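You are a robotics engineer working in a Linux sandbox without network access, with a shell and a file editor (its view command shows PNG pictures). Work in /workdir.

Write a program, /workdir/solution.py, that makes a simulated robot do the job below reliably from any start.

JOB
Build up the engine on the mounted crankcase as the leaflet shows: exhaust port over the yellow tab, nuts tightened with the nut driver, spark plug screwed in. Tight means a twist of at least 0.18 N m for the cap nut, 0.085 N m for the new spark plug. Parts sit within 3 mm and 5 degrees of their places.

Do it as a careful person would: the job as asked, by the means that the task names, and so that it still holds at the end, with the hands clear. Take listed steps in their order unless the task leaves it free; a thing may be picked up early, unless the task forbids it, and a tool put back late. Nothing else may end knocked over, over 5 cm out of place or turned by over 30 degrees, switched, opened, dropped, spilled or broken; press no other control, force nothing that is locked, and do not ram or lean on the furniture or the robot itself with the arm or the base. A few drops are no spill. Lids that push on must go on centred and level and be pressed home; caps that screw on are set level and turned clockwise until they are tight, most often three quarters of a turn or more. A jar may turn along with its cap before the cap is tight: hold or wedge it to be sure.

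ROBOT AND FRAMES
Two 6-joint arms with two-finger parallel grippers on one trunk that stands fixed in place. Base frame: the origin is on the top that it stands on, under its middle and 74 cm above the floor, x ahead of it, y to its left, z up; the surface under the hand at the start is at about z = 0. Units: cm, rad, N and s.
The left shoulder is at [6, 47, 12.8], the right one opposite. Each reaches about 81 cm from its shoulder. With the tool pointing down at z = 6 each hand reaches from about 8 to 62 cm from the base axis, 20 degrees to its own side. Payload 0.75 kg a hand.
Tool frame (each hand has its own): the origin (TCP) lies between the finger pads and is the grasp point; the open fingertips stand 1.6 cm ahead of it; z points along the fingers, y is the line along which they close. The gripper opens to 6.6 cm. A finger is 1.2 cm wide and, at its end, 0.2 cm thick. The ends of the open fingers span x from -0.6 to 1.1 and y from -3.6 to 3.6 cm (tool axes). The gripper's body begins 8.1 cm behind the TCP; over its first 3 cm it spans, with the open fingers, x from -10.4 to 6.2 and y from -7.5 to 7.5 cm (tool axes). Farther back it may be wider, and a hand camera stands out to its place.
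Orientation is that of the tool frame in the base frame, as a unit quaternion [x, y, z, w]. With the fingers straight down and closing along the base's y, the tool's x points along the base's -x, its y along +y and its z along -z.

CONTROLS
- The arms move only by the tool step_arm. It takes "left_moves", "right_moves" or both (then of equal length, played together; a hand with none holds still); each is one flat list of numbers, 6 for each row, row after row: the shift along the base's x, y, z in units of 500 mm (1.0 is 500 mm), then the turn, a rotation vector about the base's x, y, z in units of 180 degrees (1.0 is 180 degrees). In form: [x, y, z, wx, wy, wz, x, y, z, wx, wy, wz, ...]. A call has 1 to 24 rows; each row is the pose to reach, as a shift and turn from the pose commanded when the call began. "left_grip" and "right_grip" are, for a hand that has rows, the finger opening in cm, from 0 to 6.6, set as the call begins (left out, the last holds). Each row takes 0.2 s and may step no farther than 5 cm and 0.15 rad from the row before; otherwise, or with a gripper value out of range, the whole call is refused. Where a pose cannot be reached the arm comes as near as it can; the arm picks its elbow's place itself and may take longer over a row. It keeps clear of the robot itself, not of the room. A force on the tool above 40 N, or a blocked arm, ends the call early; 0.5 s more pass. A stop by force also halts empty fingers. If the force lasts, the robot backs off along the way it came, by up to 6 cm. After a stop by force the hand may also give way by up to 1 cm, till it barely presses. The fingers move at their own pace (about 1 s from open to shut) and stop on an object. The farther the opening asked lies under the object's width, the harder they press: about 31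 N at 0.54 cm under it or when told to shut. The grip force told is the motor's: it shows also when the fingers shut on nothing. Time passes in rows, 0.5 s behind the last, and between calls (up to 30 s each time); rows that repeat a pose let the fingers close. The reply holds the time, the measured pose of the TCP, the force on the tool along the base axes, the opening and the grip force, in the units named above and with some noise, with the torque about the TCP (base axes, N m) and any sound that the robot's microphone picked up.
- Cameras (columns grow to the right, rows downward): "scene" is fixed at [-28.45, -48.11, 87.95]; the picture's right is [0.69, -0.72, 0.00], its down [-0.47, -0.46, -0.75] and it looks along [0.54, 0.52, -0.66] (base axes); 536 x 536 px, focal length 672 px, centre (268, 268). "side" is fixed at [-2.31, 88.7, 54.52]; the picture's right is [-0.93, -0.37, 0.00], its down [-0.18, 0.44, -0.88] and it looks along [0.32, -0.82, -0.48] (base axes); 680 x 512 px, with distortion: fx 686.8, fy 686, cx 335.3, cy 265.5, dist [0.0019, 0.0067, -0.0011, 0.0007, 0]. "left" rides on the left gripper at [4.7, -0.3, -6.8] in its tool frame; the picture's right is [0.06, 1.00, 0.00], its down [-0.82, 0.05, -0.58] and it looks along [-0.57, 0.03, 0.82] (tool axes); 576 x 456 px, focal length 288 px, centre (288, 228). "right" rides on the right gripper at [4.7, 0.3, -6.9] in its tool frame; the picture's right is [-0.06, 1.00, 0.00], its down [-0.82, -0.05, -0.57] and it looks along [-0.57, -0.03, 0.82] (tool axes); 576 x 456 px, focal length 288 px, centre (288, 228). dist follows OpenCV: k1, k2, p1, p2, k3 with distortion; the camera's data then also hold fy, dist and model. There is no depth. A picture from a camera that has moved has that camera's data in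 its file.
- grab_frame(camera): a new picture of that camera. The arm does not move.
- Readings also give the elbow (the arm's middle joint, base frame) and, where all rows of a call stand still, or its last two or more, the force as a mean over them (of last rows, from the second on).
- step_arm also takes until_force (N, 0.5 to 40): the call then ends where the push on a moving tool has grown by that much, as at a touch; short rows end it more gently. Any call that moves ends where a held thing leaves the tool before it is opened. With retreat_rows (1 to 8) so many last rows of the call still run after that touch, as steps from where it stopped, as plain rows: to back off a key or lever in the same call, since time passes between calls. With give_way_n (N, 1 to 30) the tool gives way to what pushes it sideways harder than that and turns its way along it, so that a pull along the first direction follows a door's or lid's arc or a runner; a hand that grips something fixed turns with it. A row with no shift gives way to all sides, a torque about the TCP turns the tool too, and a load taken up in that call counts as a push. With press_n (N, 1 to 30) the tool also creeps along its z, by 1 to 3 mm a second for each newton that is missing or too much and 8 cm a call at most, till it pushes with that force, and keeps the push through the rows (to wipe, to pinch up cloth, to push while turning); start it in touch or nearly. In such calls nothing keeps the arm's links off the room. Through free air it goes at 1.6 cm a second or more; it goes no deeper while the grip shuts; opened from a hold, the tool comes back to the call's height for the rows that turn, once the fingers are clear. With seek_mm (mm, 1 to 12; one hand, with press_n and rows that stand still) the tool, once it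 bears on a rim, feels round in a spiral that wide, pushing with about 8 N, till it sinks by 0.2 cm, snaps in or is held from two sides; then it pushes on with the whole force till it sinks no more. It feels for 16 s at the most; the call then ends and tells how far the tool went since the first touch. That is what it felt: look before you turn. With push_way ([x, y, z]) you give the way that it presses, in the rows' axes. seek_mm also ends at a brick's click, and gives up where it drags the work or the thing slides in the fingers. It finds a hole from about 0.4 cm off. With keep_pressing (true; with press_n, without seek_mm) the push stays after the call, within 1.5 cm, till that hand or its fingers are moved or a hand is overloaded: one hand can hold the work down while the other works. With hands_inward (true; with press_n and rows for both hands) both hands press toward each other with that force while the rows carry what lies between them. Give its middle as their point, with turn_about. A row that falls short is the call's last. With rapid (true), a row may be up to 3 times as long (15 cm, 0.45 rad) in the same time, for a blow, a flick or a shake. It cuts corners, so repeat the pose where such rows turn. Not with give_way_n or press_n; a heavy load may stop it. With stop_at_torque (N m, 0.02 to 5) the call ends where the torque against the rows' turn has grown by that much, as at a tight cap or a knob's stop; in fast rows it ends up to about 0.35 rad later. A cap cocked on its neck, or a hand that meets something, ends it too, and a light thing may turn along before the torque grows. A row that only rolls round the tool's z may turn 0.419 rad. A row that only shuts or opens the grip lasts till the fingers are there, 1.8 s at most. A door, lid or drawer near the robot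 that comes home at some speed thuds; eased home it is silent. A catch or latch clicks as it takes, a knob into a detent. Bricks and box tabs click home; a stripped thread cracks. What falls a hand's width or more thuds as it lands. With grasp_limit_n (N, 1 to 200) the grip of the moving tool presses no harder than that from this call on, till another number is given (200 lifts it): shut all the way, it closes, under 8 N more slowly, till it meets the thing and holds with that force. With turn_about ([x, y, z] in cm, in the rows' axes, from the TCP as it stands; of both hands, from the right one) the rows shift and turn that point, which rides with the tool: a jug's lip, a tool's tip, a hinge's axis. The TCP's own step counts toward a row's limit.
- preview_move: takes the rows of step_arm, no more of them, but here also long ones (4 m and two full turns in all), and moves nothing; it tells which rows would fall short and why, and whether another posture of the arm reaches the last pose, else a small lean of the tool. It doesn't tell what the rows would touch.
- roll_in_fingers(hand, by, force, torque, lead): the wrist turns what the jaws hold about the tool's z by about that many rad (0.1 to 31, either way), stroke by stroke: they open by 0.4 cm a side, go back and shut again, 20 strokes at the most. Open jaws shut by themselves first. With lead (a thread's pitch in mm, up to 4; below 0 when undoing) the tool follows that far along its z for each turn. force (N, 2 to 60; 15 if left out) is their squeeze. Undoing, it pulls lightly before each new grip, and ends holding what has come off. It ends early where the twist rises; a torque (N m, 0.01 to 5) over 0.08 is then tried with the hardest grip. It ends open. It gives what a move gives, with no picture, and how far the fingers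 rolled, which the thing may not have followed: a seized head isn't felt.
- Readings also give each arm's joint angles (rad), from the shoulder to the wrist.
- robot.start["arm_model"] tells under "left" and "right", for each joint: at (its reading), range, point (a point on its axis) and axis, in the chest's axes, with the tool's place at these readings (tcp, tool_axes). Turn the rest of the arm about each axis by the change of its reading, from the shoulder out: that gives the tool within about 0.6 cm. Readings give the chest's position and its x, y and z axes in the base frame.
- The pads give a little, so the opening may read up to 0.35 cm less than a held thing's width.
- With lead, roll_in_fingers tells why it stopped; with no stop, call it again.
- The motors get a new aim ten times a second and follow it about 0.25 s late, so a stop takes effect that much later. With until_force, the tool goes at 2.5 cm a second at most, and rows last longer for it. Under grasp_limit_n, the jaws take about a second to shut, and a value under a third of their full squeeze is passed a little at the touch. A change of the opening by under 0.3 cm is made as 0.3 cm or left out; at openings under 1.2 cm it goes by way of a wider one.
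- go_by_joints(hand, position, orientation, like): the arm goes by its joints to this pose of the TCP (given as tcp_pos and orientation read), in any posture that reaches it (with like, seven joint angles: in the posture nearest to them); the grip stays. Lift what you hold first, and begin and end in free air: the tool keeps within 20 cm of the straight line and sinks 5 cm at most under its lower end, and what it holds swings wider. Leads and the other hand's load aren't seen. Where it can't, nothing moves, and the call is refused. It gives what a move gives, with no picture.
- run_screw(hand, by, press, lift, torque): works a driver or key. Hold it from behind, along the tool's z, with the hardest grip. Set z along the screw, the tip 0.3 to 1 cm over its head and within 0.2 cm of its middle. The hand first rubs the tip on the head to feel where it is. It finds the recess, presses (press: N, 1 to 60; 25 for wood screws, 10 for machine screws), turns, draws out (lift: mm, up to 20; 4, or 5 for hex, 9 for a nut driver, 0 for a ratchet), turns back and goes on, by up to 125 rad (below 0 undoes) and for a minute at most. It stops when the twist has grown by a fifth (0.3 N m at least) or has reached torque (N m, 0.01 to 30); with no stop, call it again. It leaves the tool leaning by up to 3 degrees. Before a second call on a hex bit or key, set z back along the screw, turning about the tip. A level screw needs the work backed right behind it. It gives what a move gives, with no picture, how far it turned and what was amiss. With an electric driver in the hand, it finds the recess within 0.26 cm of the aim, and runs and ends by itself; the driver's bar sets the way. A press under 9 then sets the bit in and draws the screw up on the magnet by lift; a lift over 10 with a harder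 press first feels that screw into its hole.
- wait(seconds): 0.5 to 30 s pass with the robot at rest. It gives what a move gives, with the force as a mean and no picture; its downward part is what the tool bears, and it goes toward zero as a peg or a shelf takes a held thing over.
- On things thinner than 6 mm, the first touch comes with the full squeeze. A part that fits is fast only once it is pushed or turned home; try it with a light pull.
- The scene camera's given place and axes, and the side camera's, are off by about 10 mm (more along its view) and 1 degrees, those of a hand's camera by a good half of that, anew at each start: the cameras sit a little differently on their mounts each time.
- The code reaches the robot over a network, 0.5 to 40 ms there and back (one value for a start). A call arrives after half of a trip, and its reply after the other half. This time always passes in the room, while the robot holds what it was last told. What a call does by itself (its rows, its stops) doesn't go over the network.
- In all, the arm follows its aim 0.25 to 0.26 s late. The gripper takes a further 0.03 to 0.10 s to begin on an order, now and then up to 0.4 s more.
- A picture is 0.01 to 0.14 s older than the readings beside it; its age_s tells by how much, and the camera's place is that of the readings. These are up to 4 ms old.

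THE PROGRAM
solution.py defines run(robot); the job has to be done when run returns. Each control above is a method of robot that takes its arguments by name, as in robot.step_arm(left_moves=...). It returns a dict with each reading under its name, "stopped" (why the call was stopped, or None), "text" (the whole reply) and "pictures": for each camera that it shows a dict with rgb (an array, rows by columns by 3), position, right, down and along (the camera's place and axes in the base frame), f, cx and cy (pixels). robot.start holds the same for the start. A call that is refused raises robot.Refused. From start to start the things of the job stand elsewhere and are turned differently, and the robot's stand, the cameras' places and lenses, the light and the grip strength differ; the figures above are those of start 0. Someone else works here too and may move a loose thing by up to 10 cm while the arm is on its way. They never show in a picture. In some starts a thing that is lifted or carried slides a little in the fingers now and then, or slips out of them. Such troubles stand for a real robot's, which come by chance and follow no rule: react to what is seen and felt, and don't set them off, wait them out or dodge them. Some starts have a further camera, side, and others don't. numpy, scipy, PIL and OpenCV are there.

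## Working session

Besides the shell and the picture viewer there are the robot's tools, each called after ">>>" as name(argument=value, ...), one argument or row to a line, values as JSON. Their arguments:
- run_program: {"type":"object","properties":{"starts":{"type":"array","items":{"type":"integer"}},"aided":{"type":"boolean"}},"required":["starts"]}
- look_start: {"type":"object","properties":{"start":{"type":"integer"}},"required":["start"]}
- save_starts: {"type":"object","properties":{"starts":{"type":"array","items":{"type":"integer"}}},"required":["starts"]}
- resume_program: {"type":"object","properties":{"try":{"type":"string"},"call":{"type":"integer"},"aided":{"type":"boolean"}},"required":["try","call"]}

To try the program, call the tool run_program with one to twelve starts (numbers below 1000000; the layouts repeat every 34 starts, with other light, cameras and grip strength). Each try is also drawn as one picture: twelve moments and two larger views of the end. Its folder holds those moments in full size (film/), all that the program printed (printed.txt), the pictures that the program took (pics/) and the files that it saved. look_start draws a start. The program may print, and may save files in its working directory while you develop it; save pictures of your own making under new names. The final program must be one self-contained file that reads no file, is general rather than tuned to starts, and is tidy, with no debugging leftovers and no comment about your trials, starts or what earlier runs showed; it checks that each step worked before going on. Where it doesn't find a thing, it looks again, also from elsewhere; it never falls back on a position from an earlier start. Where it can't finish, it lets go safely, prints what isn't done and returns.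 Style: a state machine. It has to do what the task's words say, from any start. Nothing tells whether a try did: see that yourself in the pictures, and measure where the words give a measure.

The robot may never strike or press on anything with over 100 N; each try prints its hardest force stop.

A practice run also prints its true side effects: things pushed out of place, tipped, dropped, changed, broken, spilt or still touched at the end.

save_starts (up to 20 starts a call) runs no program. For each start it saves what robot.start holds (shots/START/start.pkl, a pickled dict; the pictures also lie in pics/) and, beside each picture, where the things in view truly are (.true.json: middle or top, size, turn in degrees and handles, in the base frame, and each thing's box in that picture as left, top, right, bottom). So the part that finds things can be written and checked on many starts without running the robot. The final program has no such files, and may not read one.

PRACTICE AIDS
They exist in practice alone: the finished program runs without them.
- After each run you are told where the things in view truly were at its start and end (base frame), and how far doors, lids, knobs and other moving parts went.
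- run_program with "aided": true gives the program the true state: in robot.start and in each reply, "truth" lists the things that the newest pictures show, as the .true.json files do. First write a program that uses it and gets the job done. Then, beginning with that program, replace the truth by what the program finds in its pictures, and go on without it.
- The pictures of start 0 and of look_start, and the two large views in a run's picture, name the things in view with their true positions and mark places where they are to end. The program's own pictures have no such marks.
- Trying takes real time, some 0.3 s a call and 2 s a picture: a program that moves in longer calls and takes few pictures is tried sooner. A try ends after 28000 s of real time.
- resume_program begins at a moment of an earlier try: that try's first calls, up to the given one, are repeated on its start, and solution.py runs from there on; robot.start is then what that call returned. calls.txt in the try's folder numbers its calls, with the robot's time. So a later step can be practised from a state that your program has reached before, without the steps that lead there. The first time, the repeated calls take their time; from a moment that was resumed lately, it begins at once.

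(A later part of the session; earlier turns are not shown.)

```bash
cd /workdir && cat src/a_geometry.py src/b_arm.py src/c_view.py
```

```text
"""Builds up the blower engine: gaskets, barrel, head, cap nuts and spark plug.

Lengths are in cm and angles in rad. The arms' readings are off by some degrees, so the program first
calibrates both arms from hand-camera pictures; all planning is then done in that calibrated frame.
"""
import collections
import itertools

import cv2
import numpy as np
from scipy import ndimage
from scipy.sparse import csgraph
from scipy.spatial.transform import Rotation

# ----------------------------------------------------------------------------- geometry

X, Y, Z = np.eye(3)
DEG = np.pi / 180


def vec(*values):
    return np.array(values, float)


def norm(v):
    return np.linalg.norm(v, axis=-1)


def unit(v):
    return v / (norm(v)[..., None] + 1e-12)


def turn(w):
    """Rotation matrix of a rotation vector."""
    return cv2.Rodrigues(np.array(w, float))[0]


def turn_of(R):
    """Rotation vector of a rotation matrix."""
    return Rotation.from_matrix(R).as_rotvec()


def wrap(angle, period=2 * np.pi):
    return (angle + period / 2) % period - period / 2


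def skew(v):
    return np.cross(np.eye(3), v[..., None, :])


class Pose:
    """A rigid transform: position p and axes R (as columns)."""

    def __init__(self, p=(0, 0, 0), R=np.eye(3)):
        self.p, self.R = np.array(p, float), np.array(R, float)

    def __matmul__(self, other):
        return Pose(self(other.p), self.R @ other.R)

    def __call__(self, points):
        return np.asarray(points, float) @ self.R.T + self.p

    def local(self, points):
        return (np.asarray(points, float) - self.p) @ self.R

    def inv(self):
        return Pose(-self.p @ self.R, self.R.T)

    def moved(self, shift, rotation=(0, 0, 0)):
        """Shifted and turned about its own origin, along the parent's axes."""
        return Pose(self.p + shift, turn(rotation) @ self.R)

    def raised(self, height):
        return self.moved(height * Z)

    def to(self, other):
        """The shift and turn that lead to the other pose."""
        return np.r_[other.p - self.p, turn_of(other.R @ self.R.T)]

    @property
    def yaw(self):
        return np.arctan2(self.R[1, 0], self.R[0, 0])

    @property
    def tilt(self):
        return np.arccos(np.clip(self.R[2, 2], -1, 1))


def upright(p, yaw=0.0):
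    return Pose(p, turn(yaw * Z))


def about(centre, angle, rise=0.0):
    """A turn about the upright through a point."""
    return upright(centre + rise * Z, angle) @ Pose(-centre)


def axes_along(direction):
    """Axes whose z lies along a direction and whose y is level."""
    return turn(np.arctan2(direction[1], direction[0]) * Z) @ turn(np.arctan2(norm(direction[:2]), direction[2]) * Y)


def pointing_down(yaw, pitch=0.0, lean=0.0):
    """Tool axes with the fingers down; the camera is on the side opposite to yaw."""
    return turn(yaw * Z) @ turn(pitch * Y) @ turn(lean * X) @ np.diag([-1.0, 1.0, -1.0])


def box_points(low, high, gap=2.0):
    axes = [np.linspace(a, b, 2 + int((b - a) / gap)) for a, b in zip(low, high)]
    points = np.array(list(itertools.product(*axes)))
    return points[np.any((points == low) | (points == high), 1)]


def jacobian(function, x, step=1e-3):
    """How the pose function(x) shifts and turns with each element of x."""
    here = function(x)
    return np.array([here.to(function(x + step * e)) for e in np.eye(len(x))]).T / step


# ----------------------------------------------------------------------------- arms

UPPER_ARM, ELBOW_BEND, FOREARM, HAND = np.hypot(30, 6), np.arctan2(6, 30), 30.0, 19.97
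# Plans keep within these limits; a move that has been begun may pass them by the leeway.
JOINT_LOW = vec(-1.3, -1.75, 0.42, -2.95, 0.25, -2.92)
JOINT_HIGH = vec(2.2, 1.17, 3.0, 2.95, 2.13, 2.92)
LEEWAY = vec(0.04, 0.04, 0.12, 0.04, 0.04, 0.04)
# How far each joint trails its aim as it turns down or up: a constant, and a part for each link that gravity pulls on.
FRICTION_LAG = DEG * np.array([
    [(-0.2, 0, 0, 0), (-0.85, -1.6, -0.75, -0.35), (0.3, 0, -1.25, -0.34), (-0.15, 0, 0, 0), (-0.15, 0, 0, -0.13), (-0.17, 0, 0, 0)],
    [(0.14, 0, 0, 0), (0.35, -0.64, -0.2, -0.05), (0.45, 0, -0.45, -0.11), (0.2, 0, 0, 0), (0.19, 0, 0, -0.24), (0.2, 0, 0, 0)]])
OPEN = 6.6


class Trouble(Exception):
    """A step did not work out."""


class Arm:
    """One arm: its calibrated kinematics and its moves.

    q are joint angles as they are read. The calibration holds the joints' offsets (0:6), the shift and turn of
    the hand camera on its mount (6:12), and the shift and tilt of the arm's base (12:17). gain is that camera's
    white balance.
    """

    def __init__(self, robot, side):
        self.robot, self.side = robot, side
        self.sign = -1 if side == "left" else 1
        self.shoulder = vec(6, -47 * self.sign, 12.8)
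        self.calibration = np.zeros(17)
        self.bias, self.gain = np.zeros(3), np.ones(3)
        self.friction = FRICTION_LAG.copy()
        self.take_readings(robot.start)
        self.aim = self.read
        self.mount = self.read.inv() @ camera_pose(robot.start["pictures"][side])

    # kinematics

    def links(self, q):
        """Elbow, wrist and tool pose of the ideal arm."""
        waist, slope = turn(self.sign * q[0] * Z), q[1] + q[2]
        elbow = self.shoulder + UPPER_ARM * waist @ vec(np.sin(q[1] + ELBOW_BEND), 0, np.cos(q[1] + ELBOW_BEND))
        fore = waist @ turn(slope * Y)
        wrist = elbow + FOREARM * fore[:, 2]
        R = fore @ turn(self.sign * q[3] * Z) @ turn(q[4] * Y) @ turn(self.sign * q[5] * Z)
        return elbow, wrist, Pose(wrist + HAND * R[:, 2], R)

    def ideal_pose(self, q):
        return self.links(q)[2]

    def ideal_joints(self, pose):
        wrist = pose.p - HAND * pose.R[:, 2] - self.shoulder
        waist = np.arctan2(wrist[1], wrist[0])
        cosine = np.clip((wrist @ wrist - UPPER_ARM ** 2 - FOREARM ** 2) / (2 * UPPER_ARM * FOREARM), -1, 1)
        bend = np.arccos(cosine)
        slope = np.arctan2(norm(wrist[:2]), wrist[2]) - np.arctan2(FOREARM * np.sin(bend), UPPER_ARM + FOREARM * cosine)
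        M = (turn(waist * Z) @ turn((slope + bend) * Y)).T @ pose.R
        return vec(self.sign * waist, slope - ELBOW_BEND, bend + ELBOW_BEND, self.sign * np.arctan2(M[1, 2], M[0, 2]),
                   np.arccos(np.clip(M[2, 2], -1, 1)), self.sign * np.arctan2(M[2, 1], -M[2, 0]))

    def base_error(self, calibration):
        R = turn(np.r_[calibration[15:17], 0])
        return Pose(self.shoulder + calibration[12:15] - R @ self.shoulder, R)

    def tool_at(self, q, calibration=None):
        c = self.calibration if calibration is None else calibration
        return self.base_error(c) @ self.ideal_pose(q + c[:6])

    def camera_on_tool(self, calibration=None):
        c = self.calibration if calibration is None else calibration
        return self.mount.moved(c[6:9], c[9:12])

    def camera_at(self, q, calibration=None):
        return self.tool_at(q, calibration) @ self.camera_on_tool(calibration)

    def joints_for(self, tool):
        return self.ideal_joints(self.base_error(self.calibration).inv() @ tool) - self.calibration[:6]

    def to_spare(self, tool):
        """How far each joint is from its limits at a pose."""
        q = self.joints_for(tool)
        return np.minimum(q - JOINT_LOW, JOINT_HIGH - q)

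    def reaches(self, tool, margin=0.0):
        return bool(np.all(self.to_spare(tool) > margin))

    def lag_band(self, q):
        """The lags between which friction holds each joint still."""
        hand = turn((q[1] + q[2]) * Y) @ turn(q[3] * Z) @ turn(q[4] * Y)
        return self.friction @ vec(1, np.sin(q[1] + ELBOW_BEND), np.sin(q[1] + q[2]), hand[0, 2])

    @property
    def tool(self):
        return self.tool_at(self.q)

    # readings

    def take_readings(self, reply):
        """The joint readings give the better orientation, the pose reading the better position."""
        angles = np.array(reply[self.side + "_joint angles"], float)[[0, 1, 3, 4, 5, 6]]
        self.read = Pose(reply[self.side + "_tcp_pos"] + self.bias, self.ideal_pose(angles).R)
        self.q = self.ideal_joints(self.read)
        self.width = reply[self.side + "_width"]
        self.torque = reply[self.side + "_moment"][2]
        self.force = np.array(reply[self.side + "_wrist_force"], float)
        self.reply = reply

    def learn_bias(self, views):
        """Parts the camera's given place on the tool from a constant offset in the pose readings."""
        rates = np.concatenate([np.c_[view.read.R, np.eye(3)] for view in views])
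        found = np.linalg.lstsq(rates, np.concatenate([view.given.p - view.read.p for view in views]), rcond=None)[0]
        self.mount = Pose(found[:3], Rotation.from_matrix([view.read.R.T @ view.given.R for view in views]).mean().as_matrix())
        self.aim, self.bias = self.aim.moved(found[3:] - self.bias), found[3:]
        self.take_readings(self.reply)

    def call(self, control, **arguments):
        """Calls a control that leaves the arm's aim where the arm ends."""
        self.take_readings(getattr(self.robot, control)(**arguments))
        return self.reply

    def look(self):
        return View(self, self.robot.grab_frame(camera=self.side)["pictures"][self.side])

    # moves

    def play(self, aims, grip=None, **options):
        """Plays ideal tool poses as rows. Returns why the arm was stopped, or None."""
        for first in range(0, len(aims), 20):
            chunk = aims[first:first + 20]
            rows = np.array([self.aim.to(aim) for aim in chunk]) / vec(50, 50, 50, np.pi, np.pi, np.pi)
            arguments = {self.side + "_moves": rows.ravel().tolist(), **options}
            if grip is not None and first == 0:
                arguments[self.side + "_grip"] = float(np.clip(grip, 0, OPEN))
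            stopped = self.call("step_arm", **arguments)["stopped"]
            self.aim = self.read if stopped else chunk[-1]
            if stopped:
                return stopped
        return None

    def follow(self, path, grip=None, insist=False, wait=0, rest=0, **options):
        """Runs through joint angles, each joint aimed ahead by the lag that its friction causes."""
        lag = self.ideal_joints(self.aim) - self.q
        beyond = (lag - np.clip(lag, *self.lag_band(self.q))) * insist
        aims, last = [self.aim], self.q
        for q in path:
            low, high = self.lag_band(q) + (np.minimum(beyond, 0), np.maximum(beyond, 0))
            lag, last = np.clip(lag + 10 * (q - last), low, high), q
            aims += steps_between(aims[-1], self.ideal_pose(q + lag), 4.9, 0.44 if options.get("rapid") else 0.147)
        stretched = bool(last[2] < 0.65)
        return self.play(aims[:1] * wait + aims[1:] + aims[-1:] * max(rest, stretched), grip, **options)

    def swing(self, tool, grip=None, pace=1.0):
        """Goes to a pose by the joints, through free air."""
        start, goal = self.q, self.joints_for(tool)
        fine = np.linspace(start, goal, 61)
        poses = [self.ideal_pose(q) for q in fine]
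        effort = np.r_[0, np.cumsum([max(norm(d[:3]) / 4.2, norm(d[3:]) / 0.135) + 1e-6
                                     for d in (a.to(b) for a, b in zip(poses, poses[1:]))])] / pace
        count = int(np.ceil(effort[-1]))
        marks = np.r_[np.linspace(0, 1, count + 1)[1:-1], 1 - 0.35 / count, 1] * effort[-1]
        path = [start + (goal - start) * s for s in np.interp(marks, effort, np.linspace(0, 1, 61))]
        if self.follow(path, grip, rest=1):
            raise Trouble("the %s arm was stopped on its way" % self.side)
        lag = self.ideal_joints(self.aim) - self.q
        for j in np.flatnonzero(abs(goal - start) > 3 * DEG):
            way = int(goal[j] > start[j])
            self.friction[way, j, 0] += 0.12 * np.clip(lag[j] - self.lag_band(self.q)[way, j], -0.6 * DEG, 0.6 * DEG)
        self.regain()

    def glide(self, tool, step=1.5, via=(), **options):
        """Goes to a pose in straight lines. Returns why the arm was stopped, or None."""
        corners = [self.tool, *via, tool]
        return self.follow([self.joints_for(pose) for start, end in zip(corners, corners[1:])
                            for pose in steps_between(start, end, step, 0.12)], **options)

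    def lift(self, tool, step, via=()):
        """Glides up to a pose in free air."""
        if self.glide(tool, step, via):
            raise Trouble("the %s hand was stopped on its way up" % self.side)
        self.regain()

    def feel_toward(self, tool, step=0.3, **options):
        """Glides toward a pose that may lie beyond a touch."""
        if self.glide(tool, step, rest=1, **options):
            self.anchor()

    def settle(self, tool, point, within=0.1, tries=4):
        """Nudges the joints, the light ones by preference, till a point of the tool is over its place."""
        tip, scale = Pose(point), vec(within, within, 0.2, 1.2 * DEG, 1.2 * DEG, 0.6 * DEG)
        for attempt in range(tries + 1):
            miss = (self.tool @ tip).to(tool @ tip)
            trace("   miss", miss[:3], miss[3:] / DEG)
            if (norm(miss[:2]) < within * (1 + 0.15 * attempt) and abs(miss[5]) < 1.0 * DEG) or attempt == tries:
                return
            J, wanted = jacobian(lambda q: self.tool_at(q) @ tip, self.q) / scale[:, None], miss * (1, 1, 0, 1, 1, 1) / scale
            for free in ([0, 3, 4, 5], [0, 2, 3, 4, 5], [0, 1, 2, 3, 4, 5]):
                change = np.zeros(6)
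                change[free] = np.linalg.lstsq(J[:, free], wanted, rcond=None)[0]
                if norm(J @ change - wanted) < 1.1:
                    break
            self.follow([self.q + np.where(abs(change) > 0.04 * DEG, change, 0)], insist=True, rest=1)

    def lower(self, tool, point, within, via=()):
        """Glides down to a pose, insists if a point of the tool stays too high, and centres that point."""
        for insist in (False, True, True):
            if self.tool(point)[2] - tool(point)[2] > 0.1 and self.glide(tool, 0.55, () if insist else via, insist=insist):
                raise Trouble("the %s hand met something on its way down" % self.side)
        self.regain()
        self.settle(tool, point, within)

    def twist(self, tool, centre, angle, step=0.14, sink=0.0, **options):
        """Turns the hand from a pose, clockwise about the upright through a point; it eases in and out."""
        count = max(1, int(np.ceil(abs(angle) / step)))
        shares = np.linspace(0, 1, count + 1)[1:]
        if count > 1 and step > 0.15:
            shares = np.r_[0.35 / count, (shares[:-1] + shares[1:]) / 2 - 0.15 / count, 1 - 0.25 / count, 1]
        path = [self.joints_for(about(centre, -share * angle, -share * sink) @ tool) for share in shares]
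        return self.follow(path, **options, **({"rapid": True} if step > 0.15 else {}))

    def press(self, force, **options):
        """Creeps down till it pushes with the force."""
        self.play([self.aim] * 2, press_n=force, push_way=[0, 0, -1], **options)
        self.anchor()

    def anchor(self):
        """Makes the arm's aim known again after a stop, or a control that moved it by itself."""
        aim = self.ideal_pose(self.q + self.lag_band(self.q).mean(0))
        trace("   anchor", self.tool.p)
        self.call("go_by_joints", hand=self.side, position=(aim.p - self.bias).tolist(),
                  orientation=Rotation.from_matrix(aim.R).as_quat().tolist(), like=list(self.reply[self.side + "_joint angles"]))
        self.aim = aim

    def regain(self):
        """Anchors the aim if the arm stands farther from it than friction explains."""
        lag = self.ideal_joints(self.aim) - self.q
        if abs(lag - np.clip(lag, *self.lag_band(self.q))).max() > 1.1 * DEG:
            trace("   regain", (lag - np.clip(lag, *self.lag_band(self.q))) / DEG)
            self.anchor()

    def set_grip(self, width, force=None):
        options = {} if force is None else {"grasp_limit_n": force}
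        self.play([self.aim] * (1 if force is None else 5), width, **options)


def steps_between(start, goal, shift, angle):
    """Poses on the straight way to the goal, no farther apart than given."""
    way = start.to(goal)
    count = max(1, int(np.ceil(max(norm(way[:3]) / shift, norm(way[3:]) / angle))))
    return [start.moved(way[:3] * k / count, way[3:] * k / count) for k in range(1, count + 1)]


# ----------------------------------------------------------------------------- pictures

FOCAL, CENTRE, COLUMNS, ROWS = 288.0, vec(287.5, 227.5), 576, 456
LENS = np.array([[FOCAL, 0, CENTRE[0]], [0, FOCAL, CENTRE[1]], [0, 0, 1]])
PIXELS = np.stack(np.meshgrid(np.arange(COLUMNS), np.arange(ROWS)), -1).astype(np.float32)
TIP_Z = 1.6
TIP = vec(0.35, 0, TIP_Z)


def hand_at(point, yaw, pitch=0.0, lean=0.0):
    """The tool pose that has the middle of the fingertips at a point."""
    R = pointing_down(yaw, pitch, lean)
    return Pose(point - R @ TIP, R)


def pivot(angle):
    """A turn about the line between the fingertips, in the tool's frame."""
    return Pose(TIP, turn(angle * Y)) @ Pose(-TIP)


def camera_pose(picture):
    u, _, vt = np.linalg.svd(np.array([picture["right"], picture["down"], picture["along"]], float).T)
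    return Pose(picture["position"], u @ vt)


def project(camera, points):
    local = camera.local(points)
    return FOCAL * local[..., :2] / np.maximum(local[..., 2:], 0.5) + CENTRE


def amplified(rgb, gain):
    return np.ascontiguousarray(np.minimum(rgb * gain + 0.5, 255), np.uint8)


def sample(image, pixels):
    """The image's values at pixel places (rows by columns by 2)."""
    pixels = np.asarray(pixels, np.float32)
    return cv2.remap(image, pixels[..., 0], pixels[..., 1], cv2.INTER_LINEAR, borderMode=cv2.BORDER_REPLICATE)


def finger_edges(width, side):
    """Start and end of a finger's three outer edges as its camera sees them (tool frame)."""
    inner, outer = side * width / 2, side * (width / 2 + 0.11)
    top, low = vec(0.854, inner, TIP_Z), vec(-0.161, inner, TIP_Z)
    back = vec(0.854, outer, TIP_Z)
    along_back, along_low = vec(0.191, side * 0.467, -1), vec(-0.36, side * 0.1, -1)
    return [(back + 0.15 * along_back, back + 3.0 * along_back),
            (low + 0.2 * (top - low), top + 0.15 * (low - top)),
            (low + 4.5 * along_low, low + 0.2 * along_low)]


class View:
    """A picture of a hand camera, with the arm's posture when it was taken."""

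    def __init__(self, arm, picture):
        self.arm, self.width = arm, arm.width
        self.rgb = amplified(picture["rgb"], arm.gain)
        self.read, self.given = arm.read.moved(-arm.bias), camera_pose(picture)
        self.place()

    def place(self, margin=5):
        """Takes the camera's pose and the fingers' outline from the arm's calibration."""
        self.q = self.arm.ideal_joints(self.given @ self.arm.mount.inv())
        self.tool, self.camera = self.arm.tool_at(self.q), self.arm.camera_at(self.q)
        hidden = np.zeros((ROWS, COLUMNS), np.uint8)
        for side in (-1, 1):
            (back, far_back), _, (far_low, low) = (project(self.arm.camera_on_tool(), np.array(edge))
                                                   for edge in finger_edges(self.width, side))
            knuckle = far_back + 0.15 * (far_back - back)
            outline = [back - 0.06 * (far_back - back), knuckle, knuckle + (side * 200, -12), knuckle + (side * 900, 200),
                       low + 4 * (far_low - low), low - 0.05 * (far_low - low)]
            cv2.fillPoly(hidden, [np.round(outline).astype(np.int32)], 1)
        self.free = 1 - cv2.dilate(hidden, np.ones((2 * margin + 1,) * 2, np.uint8))
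        self.free[[0, 1, -2, -1]] = self.free[:, [0, 1, -2, -1]] = 0

    def project(self, points):
        return project(self.camera, points)

    def shows(self, pixels):
        column, row = np.moveaxis(np.clip(np.round(pixels), 0, (COLUMNS - 1, ROWS - 1)).astype(int), -1, 0)
        return self.free[row, column] > 0

    def rays(self, pixels):
        return unit(np.concatenate([(pixels - CENTRE) / FOCAL, np.ones_like(pixels[..., :1])], -1) @ self.camera.R.T)

    def weight(self):
        """How well each pixel shows the table: steeply from above is best."""
        steep = np.maximum(-self.rays(PIXELS[4::8, 4::8])[..., 2] - 0.45, 0).astype(np.float32) / 0.55
        return cv2.resize(steep, (COLUMNS, ROWS)) * self.free

    def colours(self, points):
        """The logarithms of the colours at points."""
        return np.log(sample(self.rgb, self.project(points)[None])[0] + 12.0)

    def paint(self, image, points, value):
        """Fills what the hull of some points covers."""
        points = points[self.camera.local(points)[:, 2] > 1]
        if len(points) > 2:
            cv2.fillConvexPoly(image, cv2.convexHull(self.project(points).round().astype(np.int32)), value)


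def find_edges(image, pixels, normals, reach, polarity=0):
    """How far along each normal the best edge lies, and its contrast. Polarity 1 asks for dark to light."""
    steps = np.arange(-reach - 1.5, reach + 1.6, 0.5)
    along = normals[:, ::-1] * (1, -1)
    profile = sum(sample(image, (pixels + k * along)[:, None] + steps[:, None] * normals[:, None]).astype(np.float32)
                  for k in (-1, 0, 1)) / 3
    rise = profile[:, 4:] - profile[:, :-4]
    contrast = np.maximum(polarity * rise.mean(-1), 0) if polarity else np.sqrt((rise ** 2).mean(-1))
    left, middle, right = contrast[:, :-2], contrast[:, 1:-1], contrast[:, 2:]
    steps = steps[3:-3]
    score = np.where((middle >= left) & (middle > right), np.sqrt(middle) * np.exp(-0.5 * (steps / reach) ** 2), 0)
    pick = np.arange(len(pixels)), score.argmax(1)
    bend = np.minimum(left[pick] - 2 * middle[pick] + right[pick], -1e-3)
    return steps[pick[1]] + np.clip(0.25 * (left[pick] - right[pick]) / bend, -0.3, 0.3), middle[pick] * (score[pick] > 0)


def image_normals(camera, points, tangents):
    pixels = project(camera, points)
    along = unit(project(camera, points + 0.05 * tangents) - pixels)
    return pixels, along[:, ::-1] * (1, -1)


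def pixel_gradient(camera, points):
    """How the pixel of each point moves with the point (n by 2 by 3)."""
    local = camera.local(points)
    depth = np.maximum(local[:, 2], 0.5)[:, None]
    return FOCAL / depth[..., None] * (camera.R.T[:2] - (local[:, :2] / depth)[..., None] * camera.R[:, 2])
```

```bash
cd /workdir && cat src/e_outline.py src/f_things.py src/g_find.py
```

```text
# ----------------------------------------------------------------------------- shapes and their outlines


class Fit(collections.namedtuple("Fit", "pose share count")):
    """A pose, the share of the visible outline that pictures bear out there, and the number of such points."""

    @property
    def merit(self):
        return self.share * self.count

    @property
    def trust(self):
        return self.merit / (self.count + 30)


def ring(radius, z, corners=24, centre=(0, 0)):
    """A regular polygon whose sides touch a circle; one side faces +y."""
    angles = np.pi / 2 + (np.arange(corners) + 0.5) * 2 * np.pi / corners
    return np.c_[centre + radius / np.cos(np.pi / corners) * np.c_[np.cos(angles), np.sin(angles)], np.full(corners, z)]


def square(half_x, half_y, z, rounding=0.0):
    if not rounding:
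        return ring(1, z, 4) * (half_x, half_y, 1)
    points = ring(rounding, z)
    return points + np.sign(points) * (half_x - rounding, half_y - rounding, 0)


def block(low, high):
    """A box as a solid."""
    middle, half = np.add(low, high) / 2, np.subtract(high, low) / 2
    return [middle + square(half[0], half[1], z) for z in (-half[2], half[2])]


def turned(*profile, corners=24, centre=(0, 0)):
    """The solids between successive (radius, height) pairs."""
    rings = [ring(radius, z, corners, centre) for radius, z in profile]
    return list(zip(rings, rings[1:]))


class Shape:
    """Convex solids, each between a lower and an upper ring of corners, and flat rings drawn on them as marks.

    Mute solids hide what lies behind them, but their own edges are not looked for.
    """

    def __init__(self, solids=(), marks=(), mute=(), gap=0.15):
        edges, self.planes = [], []
        for k, (low, high) in enumerate([*solids, *mute]):
            ahead = np.roll(low, -1, 0), np.roll(high, -1, 0)
            sides = unit(np.cross(ahead[0] - low, high - low))
            caps = [sign * unit(np.cross(rim, after).sum(0)) for sign, rim, after in zip((-1, 1), (low, high), ahead)]
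            normals = np.r_[sides, caps]
            self.planes.append((normals, (normals * np.r_[low, low[:1], high[:1]]).sum(1)))
            if k < len(solids):
                edges += zip(low, high, np.roll(sides, 1, 0), sides)
                for rim, after, cap in zip((low, high), ahead, caps):
                    edges += zip(rim, after, sides, itertools.repeat(cap))
        for mark in marks:
            edges += zip(mark, np.roll(mark, -1, 0), itertools.repeat(Z), itertools.repeat(-Z))
        samples, run = [], 0.0
        for start, end, one, other in edges:
            length = norm(end - start)
            samples += [(start + (end - start) * along / length, unit(end - start), one, other)
                        for along in np.arange((gap / 2 - run) % gap, length, gap)]
            run += length
        self.samples = np.array(samples).reshape(-1, 4, 3)

    def hides(self, points, eye):
        hidden = np.zeros(len(points), bool)
        for normals, offsets in self.planes:
            depth, rate = offsets - 0.02 - points @ normals.T, (eye - points) @ normals.T + 1e-9
            cut = depth / rate
            hidden |= np.where(rate < 0, cut, 0).max(1) < np.where(rate > 0, cut, 1).min(1)
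        return hidden

    def outline(self, eye):
        """The points and tangents of the edges that show from an eye (in the shape's own frame)."""
        points, tangents, one, other = self.samples.transpose(1, 0, 2)
        facing = [((eye - points) * normals).sum(1) > 0 for normals in (one, other)]
        shown = np.flatnonzero(np.where((one * other).sum(1) < 0.9, facing[0] | facing[1], facing[0] != facing[1]))
        shown = shown[~self.hides(points[shown], eye)]
        return points[shown], tangents[shown]


def match_outline(view, shape, pose, reach):
    """The outline's visible points with their normals in the picture, and the edges found along these."""
    points, tangents = shape.outline(pose.local(view.camera.p))
    points = pose(points)
    pixels, normals = image_normals(view.camera, points, tangents @ pose.R.T)
    shown = view.shows(pixels) & view.shows(pixels + min(reach, 3) * normals) & view.shows(pixels - min(reach, 3) * normals)
    if not shown.any():
        return points[:0], normals[:0], np.zeros(0), np.zeros(0)
    return (points[shown], normals[shown], *find_edges(view.rgb, pixels[shown], normals[shown], reach))


def fit_outline(views, shape, pose, spread, reaches=(6, 4, 2.5, 2), axes=np.eye(3)):
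    """Moves a thing's pose till its outline lies on the edges in the views.

    spread is how far the pose may be off: shifts along and turns about the given axes.
    """
    frame = np.kron(np.eye(2), axes)
    first, stiffness = pose, frame / np.maximum(spread, 1e-4) ** 2 @ frame.T
    for reach in reaches:
        rates, offsets, strong = [], [], []
        for view in views:
            points, normals, found, contrast = match_outline(view, shape, pose, reach)
            moves = np.einsum("ni,nij->nj", normals, pixel_gradient(view.camera, points))
            rates.append(np.c_[moves, np.cross(points - pose.p, moves)])
            offsets.append(found)
            strong.append(np.clip((contrast - 4) / 12, 0, 1))
        rates, offsets, strong = map(np.concatenate, (rates, offsets, strong))
        if len(offsets) < 12:
            return Fit(first, 0.0, 0.0)
        change, drift = np.zeros(6), first.to(pose)
        for scale in (reach, reach / 2, reach / 3, reach / 4):
            weight = strong / (1 + ((offsets - rates @ change) / scale) ** 2) ** 2 / max(scale, 1) ** 2
            change = np.linalg.solve(rates.T * weight @ rates + stiffness, rates.T * weight @ offsets - stiffness @ drift)
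        pose = pose.moved(change[:3], change[3:])
    borne = strong * (abs(offsets - rates @ change) < 1.2)
    return Fit(pose, float(borne.mean()), float(borne.sum()))


# ----------------------------------------------------------------------------- the things of the job
# Each thing's frame has its origin in the middle of its underside and z along its axis.

PLATE_TOP, DECK, PISTON_TOP, STUD_TOP = 0.8, 9.8, 12.5, 17.6
GASKET, BARREL, HEAD_PLATE, HEAD, NUT, PLUG, PLUG_THREAD, DRIVER = 0.15, 5.4, 1.22, 2.62, 1.45, 5.68, 1.09, 13.7
REST_TOP, STAND_FLOOR, STAND_TOP = 1.5, 1.6, 4.0
BARREL_SEAT = DECK + GASKET
HEAD_SEAT = BARREL_SEAT + BARREL + GASKET
NUT_SEAT = HEAD_SEAT + HEAD_PLATE
STUDS = 2.15 * np.array([(-1, -1), (1, 1), (-1, 1), (1, -1)])
# Weights on the logarithms of red, green and blue that bring out a colour.
YELLOW, GREEN, BROWN, TEAL, BRIGHT = vec(1, 1, -2), vec(-1.5, 2, -0.5), vec(2, -1.2, -0.8), vec(-2, 1, 1), vec(0.3, 0.3, 0.3)

Box = collections.namedtuple("Box", "pose low high")
Grip = collections.namedtuple("Grip", "height depths widths slack squeeze play")
Grasp = collections.namedtuple("Grasp", "tool width cost")
# How far a thing may lie off in the fingers: along the pads, across them and upward, then turned about these.
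LOOSE_PLAY, SNUG_PLAY = vec(0.3, 0.1, 0.2, 0.02, 0.1, 0.03), vec(0.2, 0.03, 0.03, 0.005, 0.03, 0.01)


def box(half_x, half_y, bottom, top, centre=(0, 0)):
    return Box(Pose((*centre, 0)), (-half_x, -half_y, bottom), (half_x, half_y, top))


def flange(half, z, bore):
    return [square(half, half, z, 0.6), ring(bore, z)] + [ring(0.435, z, centre=stud) for stud in STUDS]


def lying(radius, roll=0.0):
    """The resting pose of a thing on its side."""
    return Pose(radius * Z, turn(np.pi / 2 * X) @ turn(roll * Z))


def upside_down(height):
    return Pose(height * Z, turn(np.pi * X))


class Thing:
    """Something on the table, and where it is.

    shape is its outline and boxes its bulk; the first box has a flat top if it is a support. turns is how often the
    outline repeats round the axis, rests are the ways it can lie, and tints are (point, colour) marks that tell it
    from its like or tell its sides apart. least is the share of its outline that a close view has to bear out.
    """

    def __init__(self, name, shape, boxes, turns=1, rests=(Pose(),), tints=(), grip=None, least=0.42):
        self.name, self.shape, self.boxes, self.turns = name, shape, boxes, turns
        self.rests, self.tints, self.grip, self.least = rests, tints, grip, least
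        self.pose = None
        self.points = np.concatenate([pose(box_points(low, high)) for pose, low, high in boxes])
        self.centre = (self.points.min(0) + self.points.max(0)) / 2 * Z
        self.radius = norm(self.points - self.centre).max()
        self.small = bool(self.radius < 3.5)

    def bulk(self):
        return [] if self.pose is None else [Box(self.pose @ pose, low, high) for pose, low, high in self.boxes]

    def opening(self, grasp):
        return min(OPEN, grasp.width + self.grip.slack)

    def grasps(self):
        """Tool poses in the thing's frame. The fingers close across its axis, or on a small thing's ends.

        Flats are best, corners next. A tall thing must not lean toward the camera, or it would hide its own tip.
        """
        height, depths, widths = self.grip[:3]
        count = self.turns * len(widths)
        for k, depth in itertools.product(range(count), depths):
            yaw, width, shallow = k * 2 * np.pi / count, widths[k % len(widths)], 2.7 * (depths[0] - depth)
            cost = shallow + 10 * (width - widths[0]) ** 2 + 3 * (widths[0] < width < max(widths))
            for pitch in range(-165, 1 if self.centre[2] > 5 else 181, 15):
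                yield Grasp(hand_at(height * Z, yaw, pitch * DEG) @ Pose(depth * Z), width, cost)
            if self.centre[2] < 1 and self.small:
                for lean in (-np.pi / 2, np.pi / 2):
                    yield Grasp(hand_at(self.centre, yaw, 0, lean) @ Pose(depth * Z), 2 * self.centre[2], 1 + shallow)


def make_crankcase():
    """Its yellow tab is on the -x side."""
    body = [box(3.5, 2.4, 0, 8.2), box(4, 1.8, 2.2, 8.2), box(3, 3, 6, DECK), box(0.8, 1.5, 7.9, 9.1, (-3.8, 0)),
            box(1.6, 1.8, 2.8, 8, (0, -4.2)), box(2.6, 0.7, 3.5, 7.3, (0, -5.3)), box(0.9, 8.1, 4.5, 6.3),
            box(4.1, 1.7, 2.9, 7.9, (0, 4.6)), box(3.1, 1.7, 1.3, 9.5, (0, 4.6))]
    shape = Shape([rod for stud in STUDS for rod in turned((0.345, DECK), (0.335, STUD_TOP), centre=stud)],
                  [square(3, 3, DECK, 0.6), ring(2.0, PISTON_TOP), square(5.75, 7, PLATE_TOP)],
                  [block(pose(low) + 0.2, pose(high) - 0.2) for pose, low, high in body]
                  + turned((1.95, DECK), (1.95, PISTON_TOP)), 0.28)
    boxes = [box(5.75, 7, 0, PLATE_TOP), *body, box(2, 2, DECK, PISTON_TOP), *(box(0.35, 0.35, DECK, STUD_TOP, at) for at in STUDS),
             *(box(0.55, 0.55, 0, 1.25, at) for at in itertools.product((-4.8, 4.8), (-6, 6)))]
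    return Thing("crankcase", shape, boxes, 2, tints=[((-4.1, y, 9.05), YELLOW / 2) for y in (-1, 1)])


def make_board(name, half_x, half_y, top, marks=(), ribs=()):
    shape = Shape([block((-half_x, -half_y, 0), (half_x, half_y, top))], marks, gap=0.35)
    return Thing(name, shape, [box(half_x, half_y, 0, top), *ribs], 4 if half_x == half_y else 2,
                 tints=[((0, half_y - 0.6, top), BROWN)], least=0.7)


def make_gasket_rest():
    """Each gasket lies on a cross of ribs."""
    return make_board("gasket rest", 8.5, 4, 0.6, ribs=[Box(upright((x, 0, 0), yaw * DEG), (-3.1, -0.55, 0), (3.1, 0.55, REST_TOP))
                                                        for x in (-4.8, 4.8) for yaw in (-45, 45)])


def make_leaflet():
    """A card that rises from the -y edge of its foot and leans back toward +y."""
    slope = Pose((0, -9.65, 0), turn(-33 * DEG * X))
    return Thing("leaflet", Shape(marks=[square(21, 9.65, 0.15)], gap=0.6), [Box(slope, (-21, 0, 0), (21, 11, 32))], 2,
                 tints=[((x, y, 0), sign * BRIGHT / 2) for x in (-19, 0, 19) for y, sign in ((-9, 1), (-11, -1))])


def make_gasket(name, bore, colour):
    tints = [((x, y, GASKET), colour / 4) for x, y in 2.55 * np.array([(1, 0), (0, 1), (-1, 0), (0, -1)])]
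    return Thing(name, Shape(marks=flange(2.95, GASKET, bore), gap=0.2), [box(2.95, 2.95, 0, GASKET)], 4, tints=tints,
                 grip=Grip(GASKET / 2, (0.52, 0.25, 0.03, -0.1), (5.9,), 0.7, 14, LOOSE_PLAY))


def make_barrel():
    """Its exhaust port is on the -x side."""
    shape = Shape(marks=flange(3.0, BARREL, 2.04), mute=[block((-2.85, -2.85, 0), (2.85, 2.85, BARREL))], gap=0.2)
    return Thing("barrel", shape, [box(3, 3, 0, BARREL), box(0.6, 1.4, 0.5, 3, (-3.6, 0))], 4, least=0.6,
                 tints=[((-3.75, y, 2.6), BROWN / 2) for y in (-0.6, 0.6)], grip=Grip(4.1, (0.8,), (6.0,), 0.6, 200, LOOSE_PLAY))


def make_head():
    fins = []
    for k, y in itertools.product(range(4), (-0.72, 0, 0.72)):
        low, high = block((1.0, y - 0.07, HEAD_PLATE - 0.1), (2.95, y + 0.07, HEAD - 0.05))
        high[high[:, 0] > 2, 2] -= 0.35
        fins.append([upright((0, 0, 0), k * np.pi / 2)(rim) for rim in (low, high)])
    shape = Shape([(square(3, 3, 0, 0.62), square(3, 3, HEAD_PLATE, 0.62))] + turned((1.3, HEAD_PLATE - 0.1), (1.3, HEAD)),
                  [ring(0.74, HEAD)] + flange(3, HEAD_PLATE, 1)[2:], fins, 0.2)
    boxes = [box(3, 3, 0, HEAD_PLATE), box(3, 0.8, 0, HEAD - 0.1), box(0.8, 3, 0, HEAD - 0.1), box(0.95, 0.95, 0, HEAD)]
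    return Thing("head", shape, boxes, 4, grip=Grip(1.1, (0.5,), (6.0,), 0.6, 200, LOOSE_PLAY), least=0.55)


def make_nut(number):
    shape = Shape(turned((0.645, 0), (0.645, 1.15), corners=6) + turned((0.53, 1.15), (0.4, 1.42)), [ring(0.38, 0, 6)], gap=0.08)
    return Thing("cap nut %d" % number, shape, [box(0.7, 0.65, 0, NUT)], 6, (Pose(), lying(0.65), upside_down(NUT)),
                 grip=Grip(0.7, (0.3, 0.15, 0.0), (1.3, 1.45, 1.5, 1.45), 0.9, 200, SNUG_PLAY))


def make_plug():
    shape = Shape(turned((0.65, 0), (0.65, PLUG_THREAD)) + turned((0.93, PLUG_THREAD), (0.93, 1.3))
                  + turned((0.95, 1.3), (0.95, 2.38), corners=6) + turned((0.64, 2.38), (0.55, 4.9))
                  + turned((0.27, 4.9), (0.27, PLUG)), gap=0.12)
    return Thing("spark plug", shape, [box(0.65, 0.65, 0, PLUG), box(1, 0.95, PLUG_THREAD, 2.38)], 6, (lying(0.95),),
                 [((0, 0, 3.5), BRIGHT), ((0, 0, 0.6), -BRIGHT)], Grip(1.9, (0.45, 0.25), (1.9, 2.2), 1.4, 200, SNUG_PLAY * 2))


def make_driver():
    shape = Shape(turned((0.97, 0), (0.97, 2), (0.39, 2.7), (0.39, 6))
                  + turned((0.87, 6), (1.295, 6.6), (1.295, 13.2), (1.045, DRIVER), corners=6), gap=0.2)
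    return Thing("nut driver", shape, [box(0.9, 0.9, 0, 6), box(1.4, 1.3, 6, DRIVER)], 6, (lying(1.29), Pose()),
                 [((0, 0, z), TEAL / 2) for z in (8, 12)], Grip(8.0, (1.0,), (2.58, 2.98), 2.2, 200, LOOSE_PLAY))


# ----------------------------------------------------------------------------- finding things

TABLE = vec(-8, -62), vec(72, 56)


class Chart:
    """A part of the table from above, as the views show it at a height."""

    def __init__(self, views, low, high, cell):
        self.views, self.low, self.cell, self.known = views, np.array(low, float), cell, {}
        self.size = tuple(int(n) for n in (high - self.low) / cell)

    def around(self, point, radius):
        return Chart(self.views, point[:2] - radius, point[:2] + radius, self.cell)

    def place(self, column, row):
        return self.low + self.cell * vec(column, row)

    def covers(self, point):
        return bool(np.all(point[:2] > self.low) and np.all(point[:2] < self.place(*self.size)))

    def warp(self, view, image, z):
        plane = np.array([[self.cell, 0, self.low[0]], [0, self.cell, self.low[1]], [0, 0, z]]) - np.outer(view.camera.p, Z)
        return cv2.warpPerspective(image, LENS @ view.camera.R.T @ plane, self.size, flags=cv2.WARP_INVERSE_MAP | cv2.INTER_LINEAR)

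    def edges(self, z):
        """The edges on which the views agree, each as the cosine and sine of twice its normal's angle."""
        if z not in self.known:
            total, weights = np.zeros((2, *self.size[::-1]), np.float32), 0.25
            for view in self.views:
                weight = self.warp(view, view.weight(), z)
                if weight.any():
                    image = self.warp(view, np.sqrt(view.rgb, dtype=np.float32), z)
                    gx, gy = cv2.Sobel(image, -1, 1, 0), cv2.Sobel(image, -1, 0, 1)
                    xx, yy, xy = (cv2.transform(a * b, np.ones((1, 3))) for a, b in ((gx, gx), (gy, gy), (gx, gy)))
                    total += np.array([xx - yy, 2 * xy]) * (weight / (xx + yy + 30))
                    weights = weights + weight
            self.known[z] = total / weights
        return self.known[z]

    def search(self, shape, rest, period, count=6):
        """The poses that best explain the edges, for a shape that rests as given but is shifted and turned."""
        points, tangents = shape.outline(rest.local(300 * Z))
        level = abs(tangents @ rest.R[2]) < 0.35
        points, tangents = rest(points[level]), tangents[level] @ rest.R.T
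        radius = norm(points[:, :2]).max()
        coarse = max(1, int(radius ** 0.7 / 11 / self.cell + 0.5))
        cell, half = self.cell * coarse, int(radius / self.cell / coarse) + 2
        levels = np.round(points[:, 2] / cell / 3) * cell * 3
        layers = [(levels == z, [cv2.blur(layer, (coarse + 1 | 1,) * 2)[::coarse, ::coarse] for layer in self.edges(round(z, 2))])
                  for z in np.unique(levels) if (levels == z).mean() > 0.04]
        yaws = np.linspace(0, period, int(period * radius / cell / 1.8) + 2)[:-1]
        best, best_yaw = -1, 0
        for yaw in yaws:
            spots = np.round((points @ turn(yaw * Z).T)[:, 1::-1] / cell).astype(int) + half
            angles, score = 2 * (np.arctan2(tangents[:, 1], tangents[:, 0]) + yaw), 0
            for chosen, layer in layers:
                for image, part in zip(layer, (-np.cos(angles), -np.sin(angles))):
                    kernel = np.zeros((2 * half + 1,) * 2, np.float32)
                    np.add.at(kernel, tuple(spots[chosen].T), part[chosen] / len(points))
                    score = score + cv2.filter2D(image, -1, kernel, borderType=cv2.BORDER_CONSTANT)
            best, best_yaw = np.maximum(best, score), np.where(score > best, yaw, best_yaw)
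        return [(best[row, column], upright(np.r_[self.place(column * coarse, row * coarse), 0], best_yaw[row, column]) @ rest)
                for row, column in peaks(best, 0.4 * radius / cell, count)]


def smooth(image, sigma):
    return cv2.GaussianBlur(image, (0, 0), sigma)


def peaks(score, apart, count):
    """Rows and columns of the highest local maxima."""
    rows, columns = np.nonzero((score == ndimage.maximum_filter(score, 2 * int(apart) + 3)) & (score > 0))
    order = np.argsort(-score[rows, columns])[:count]
    return list(zip(rows[order], columns[order]))
```

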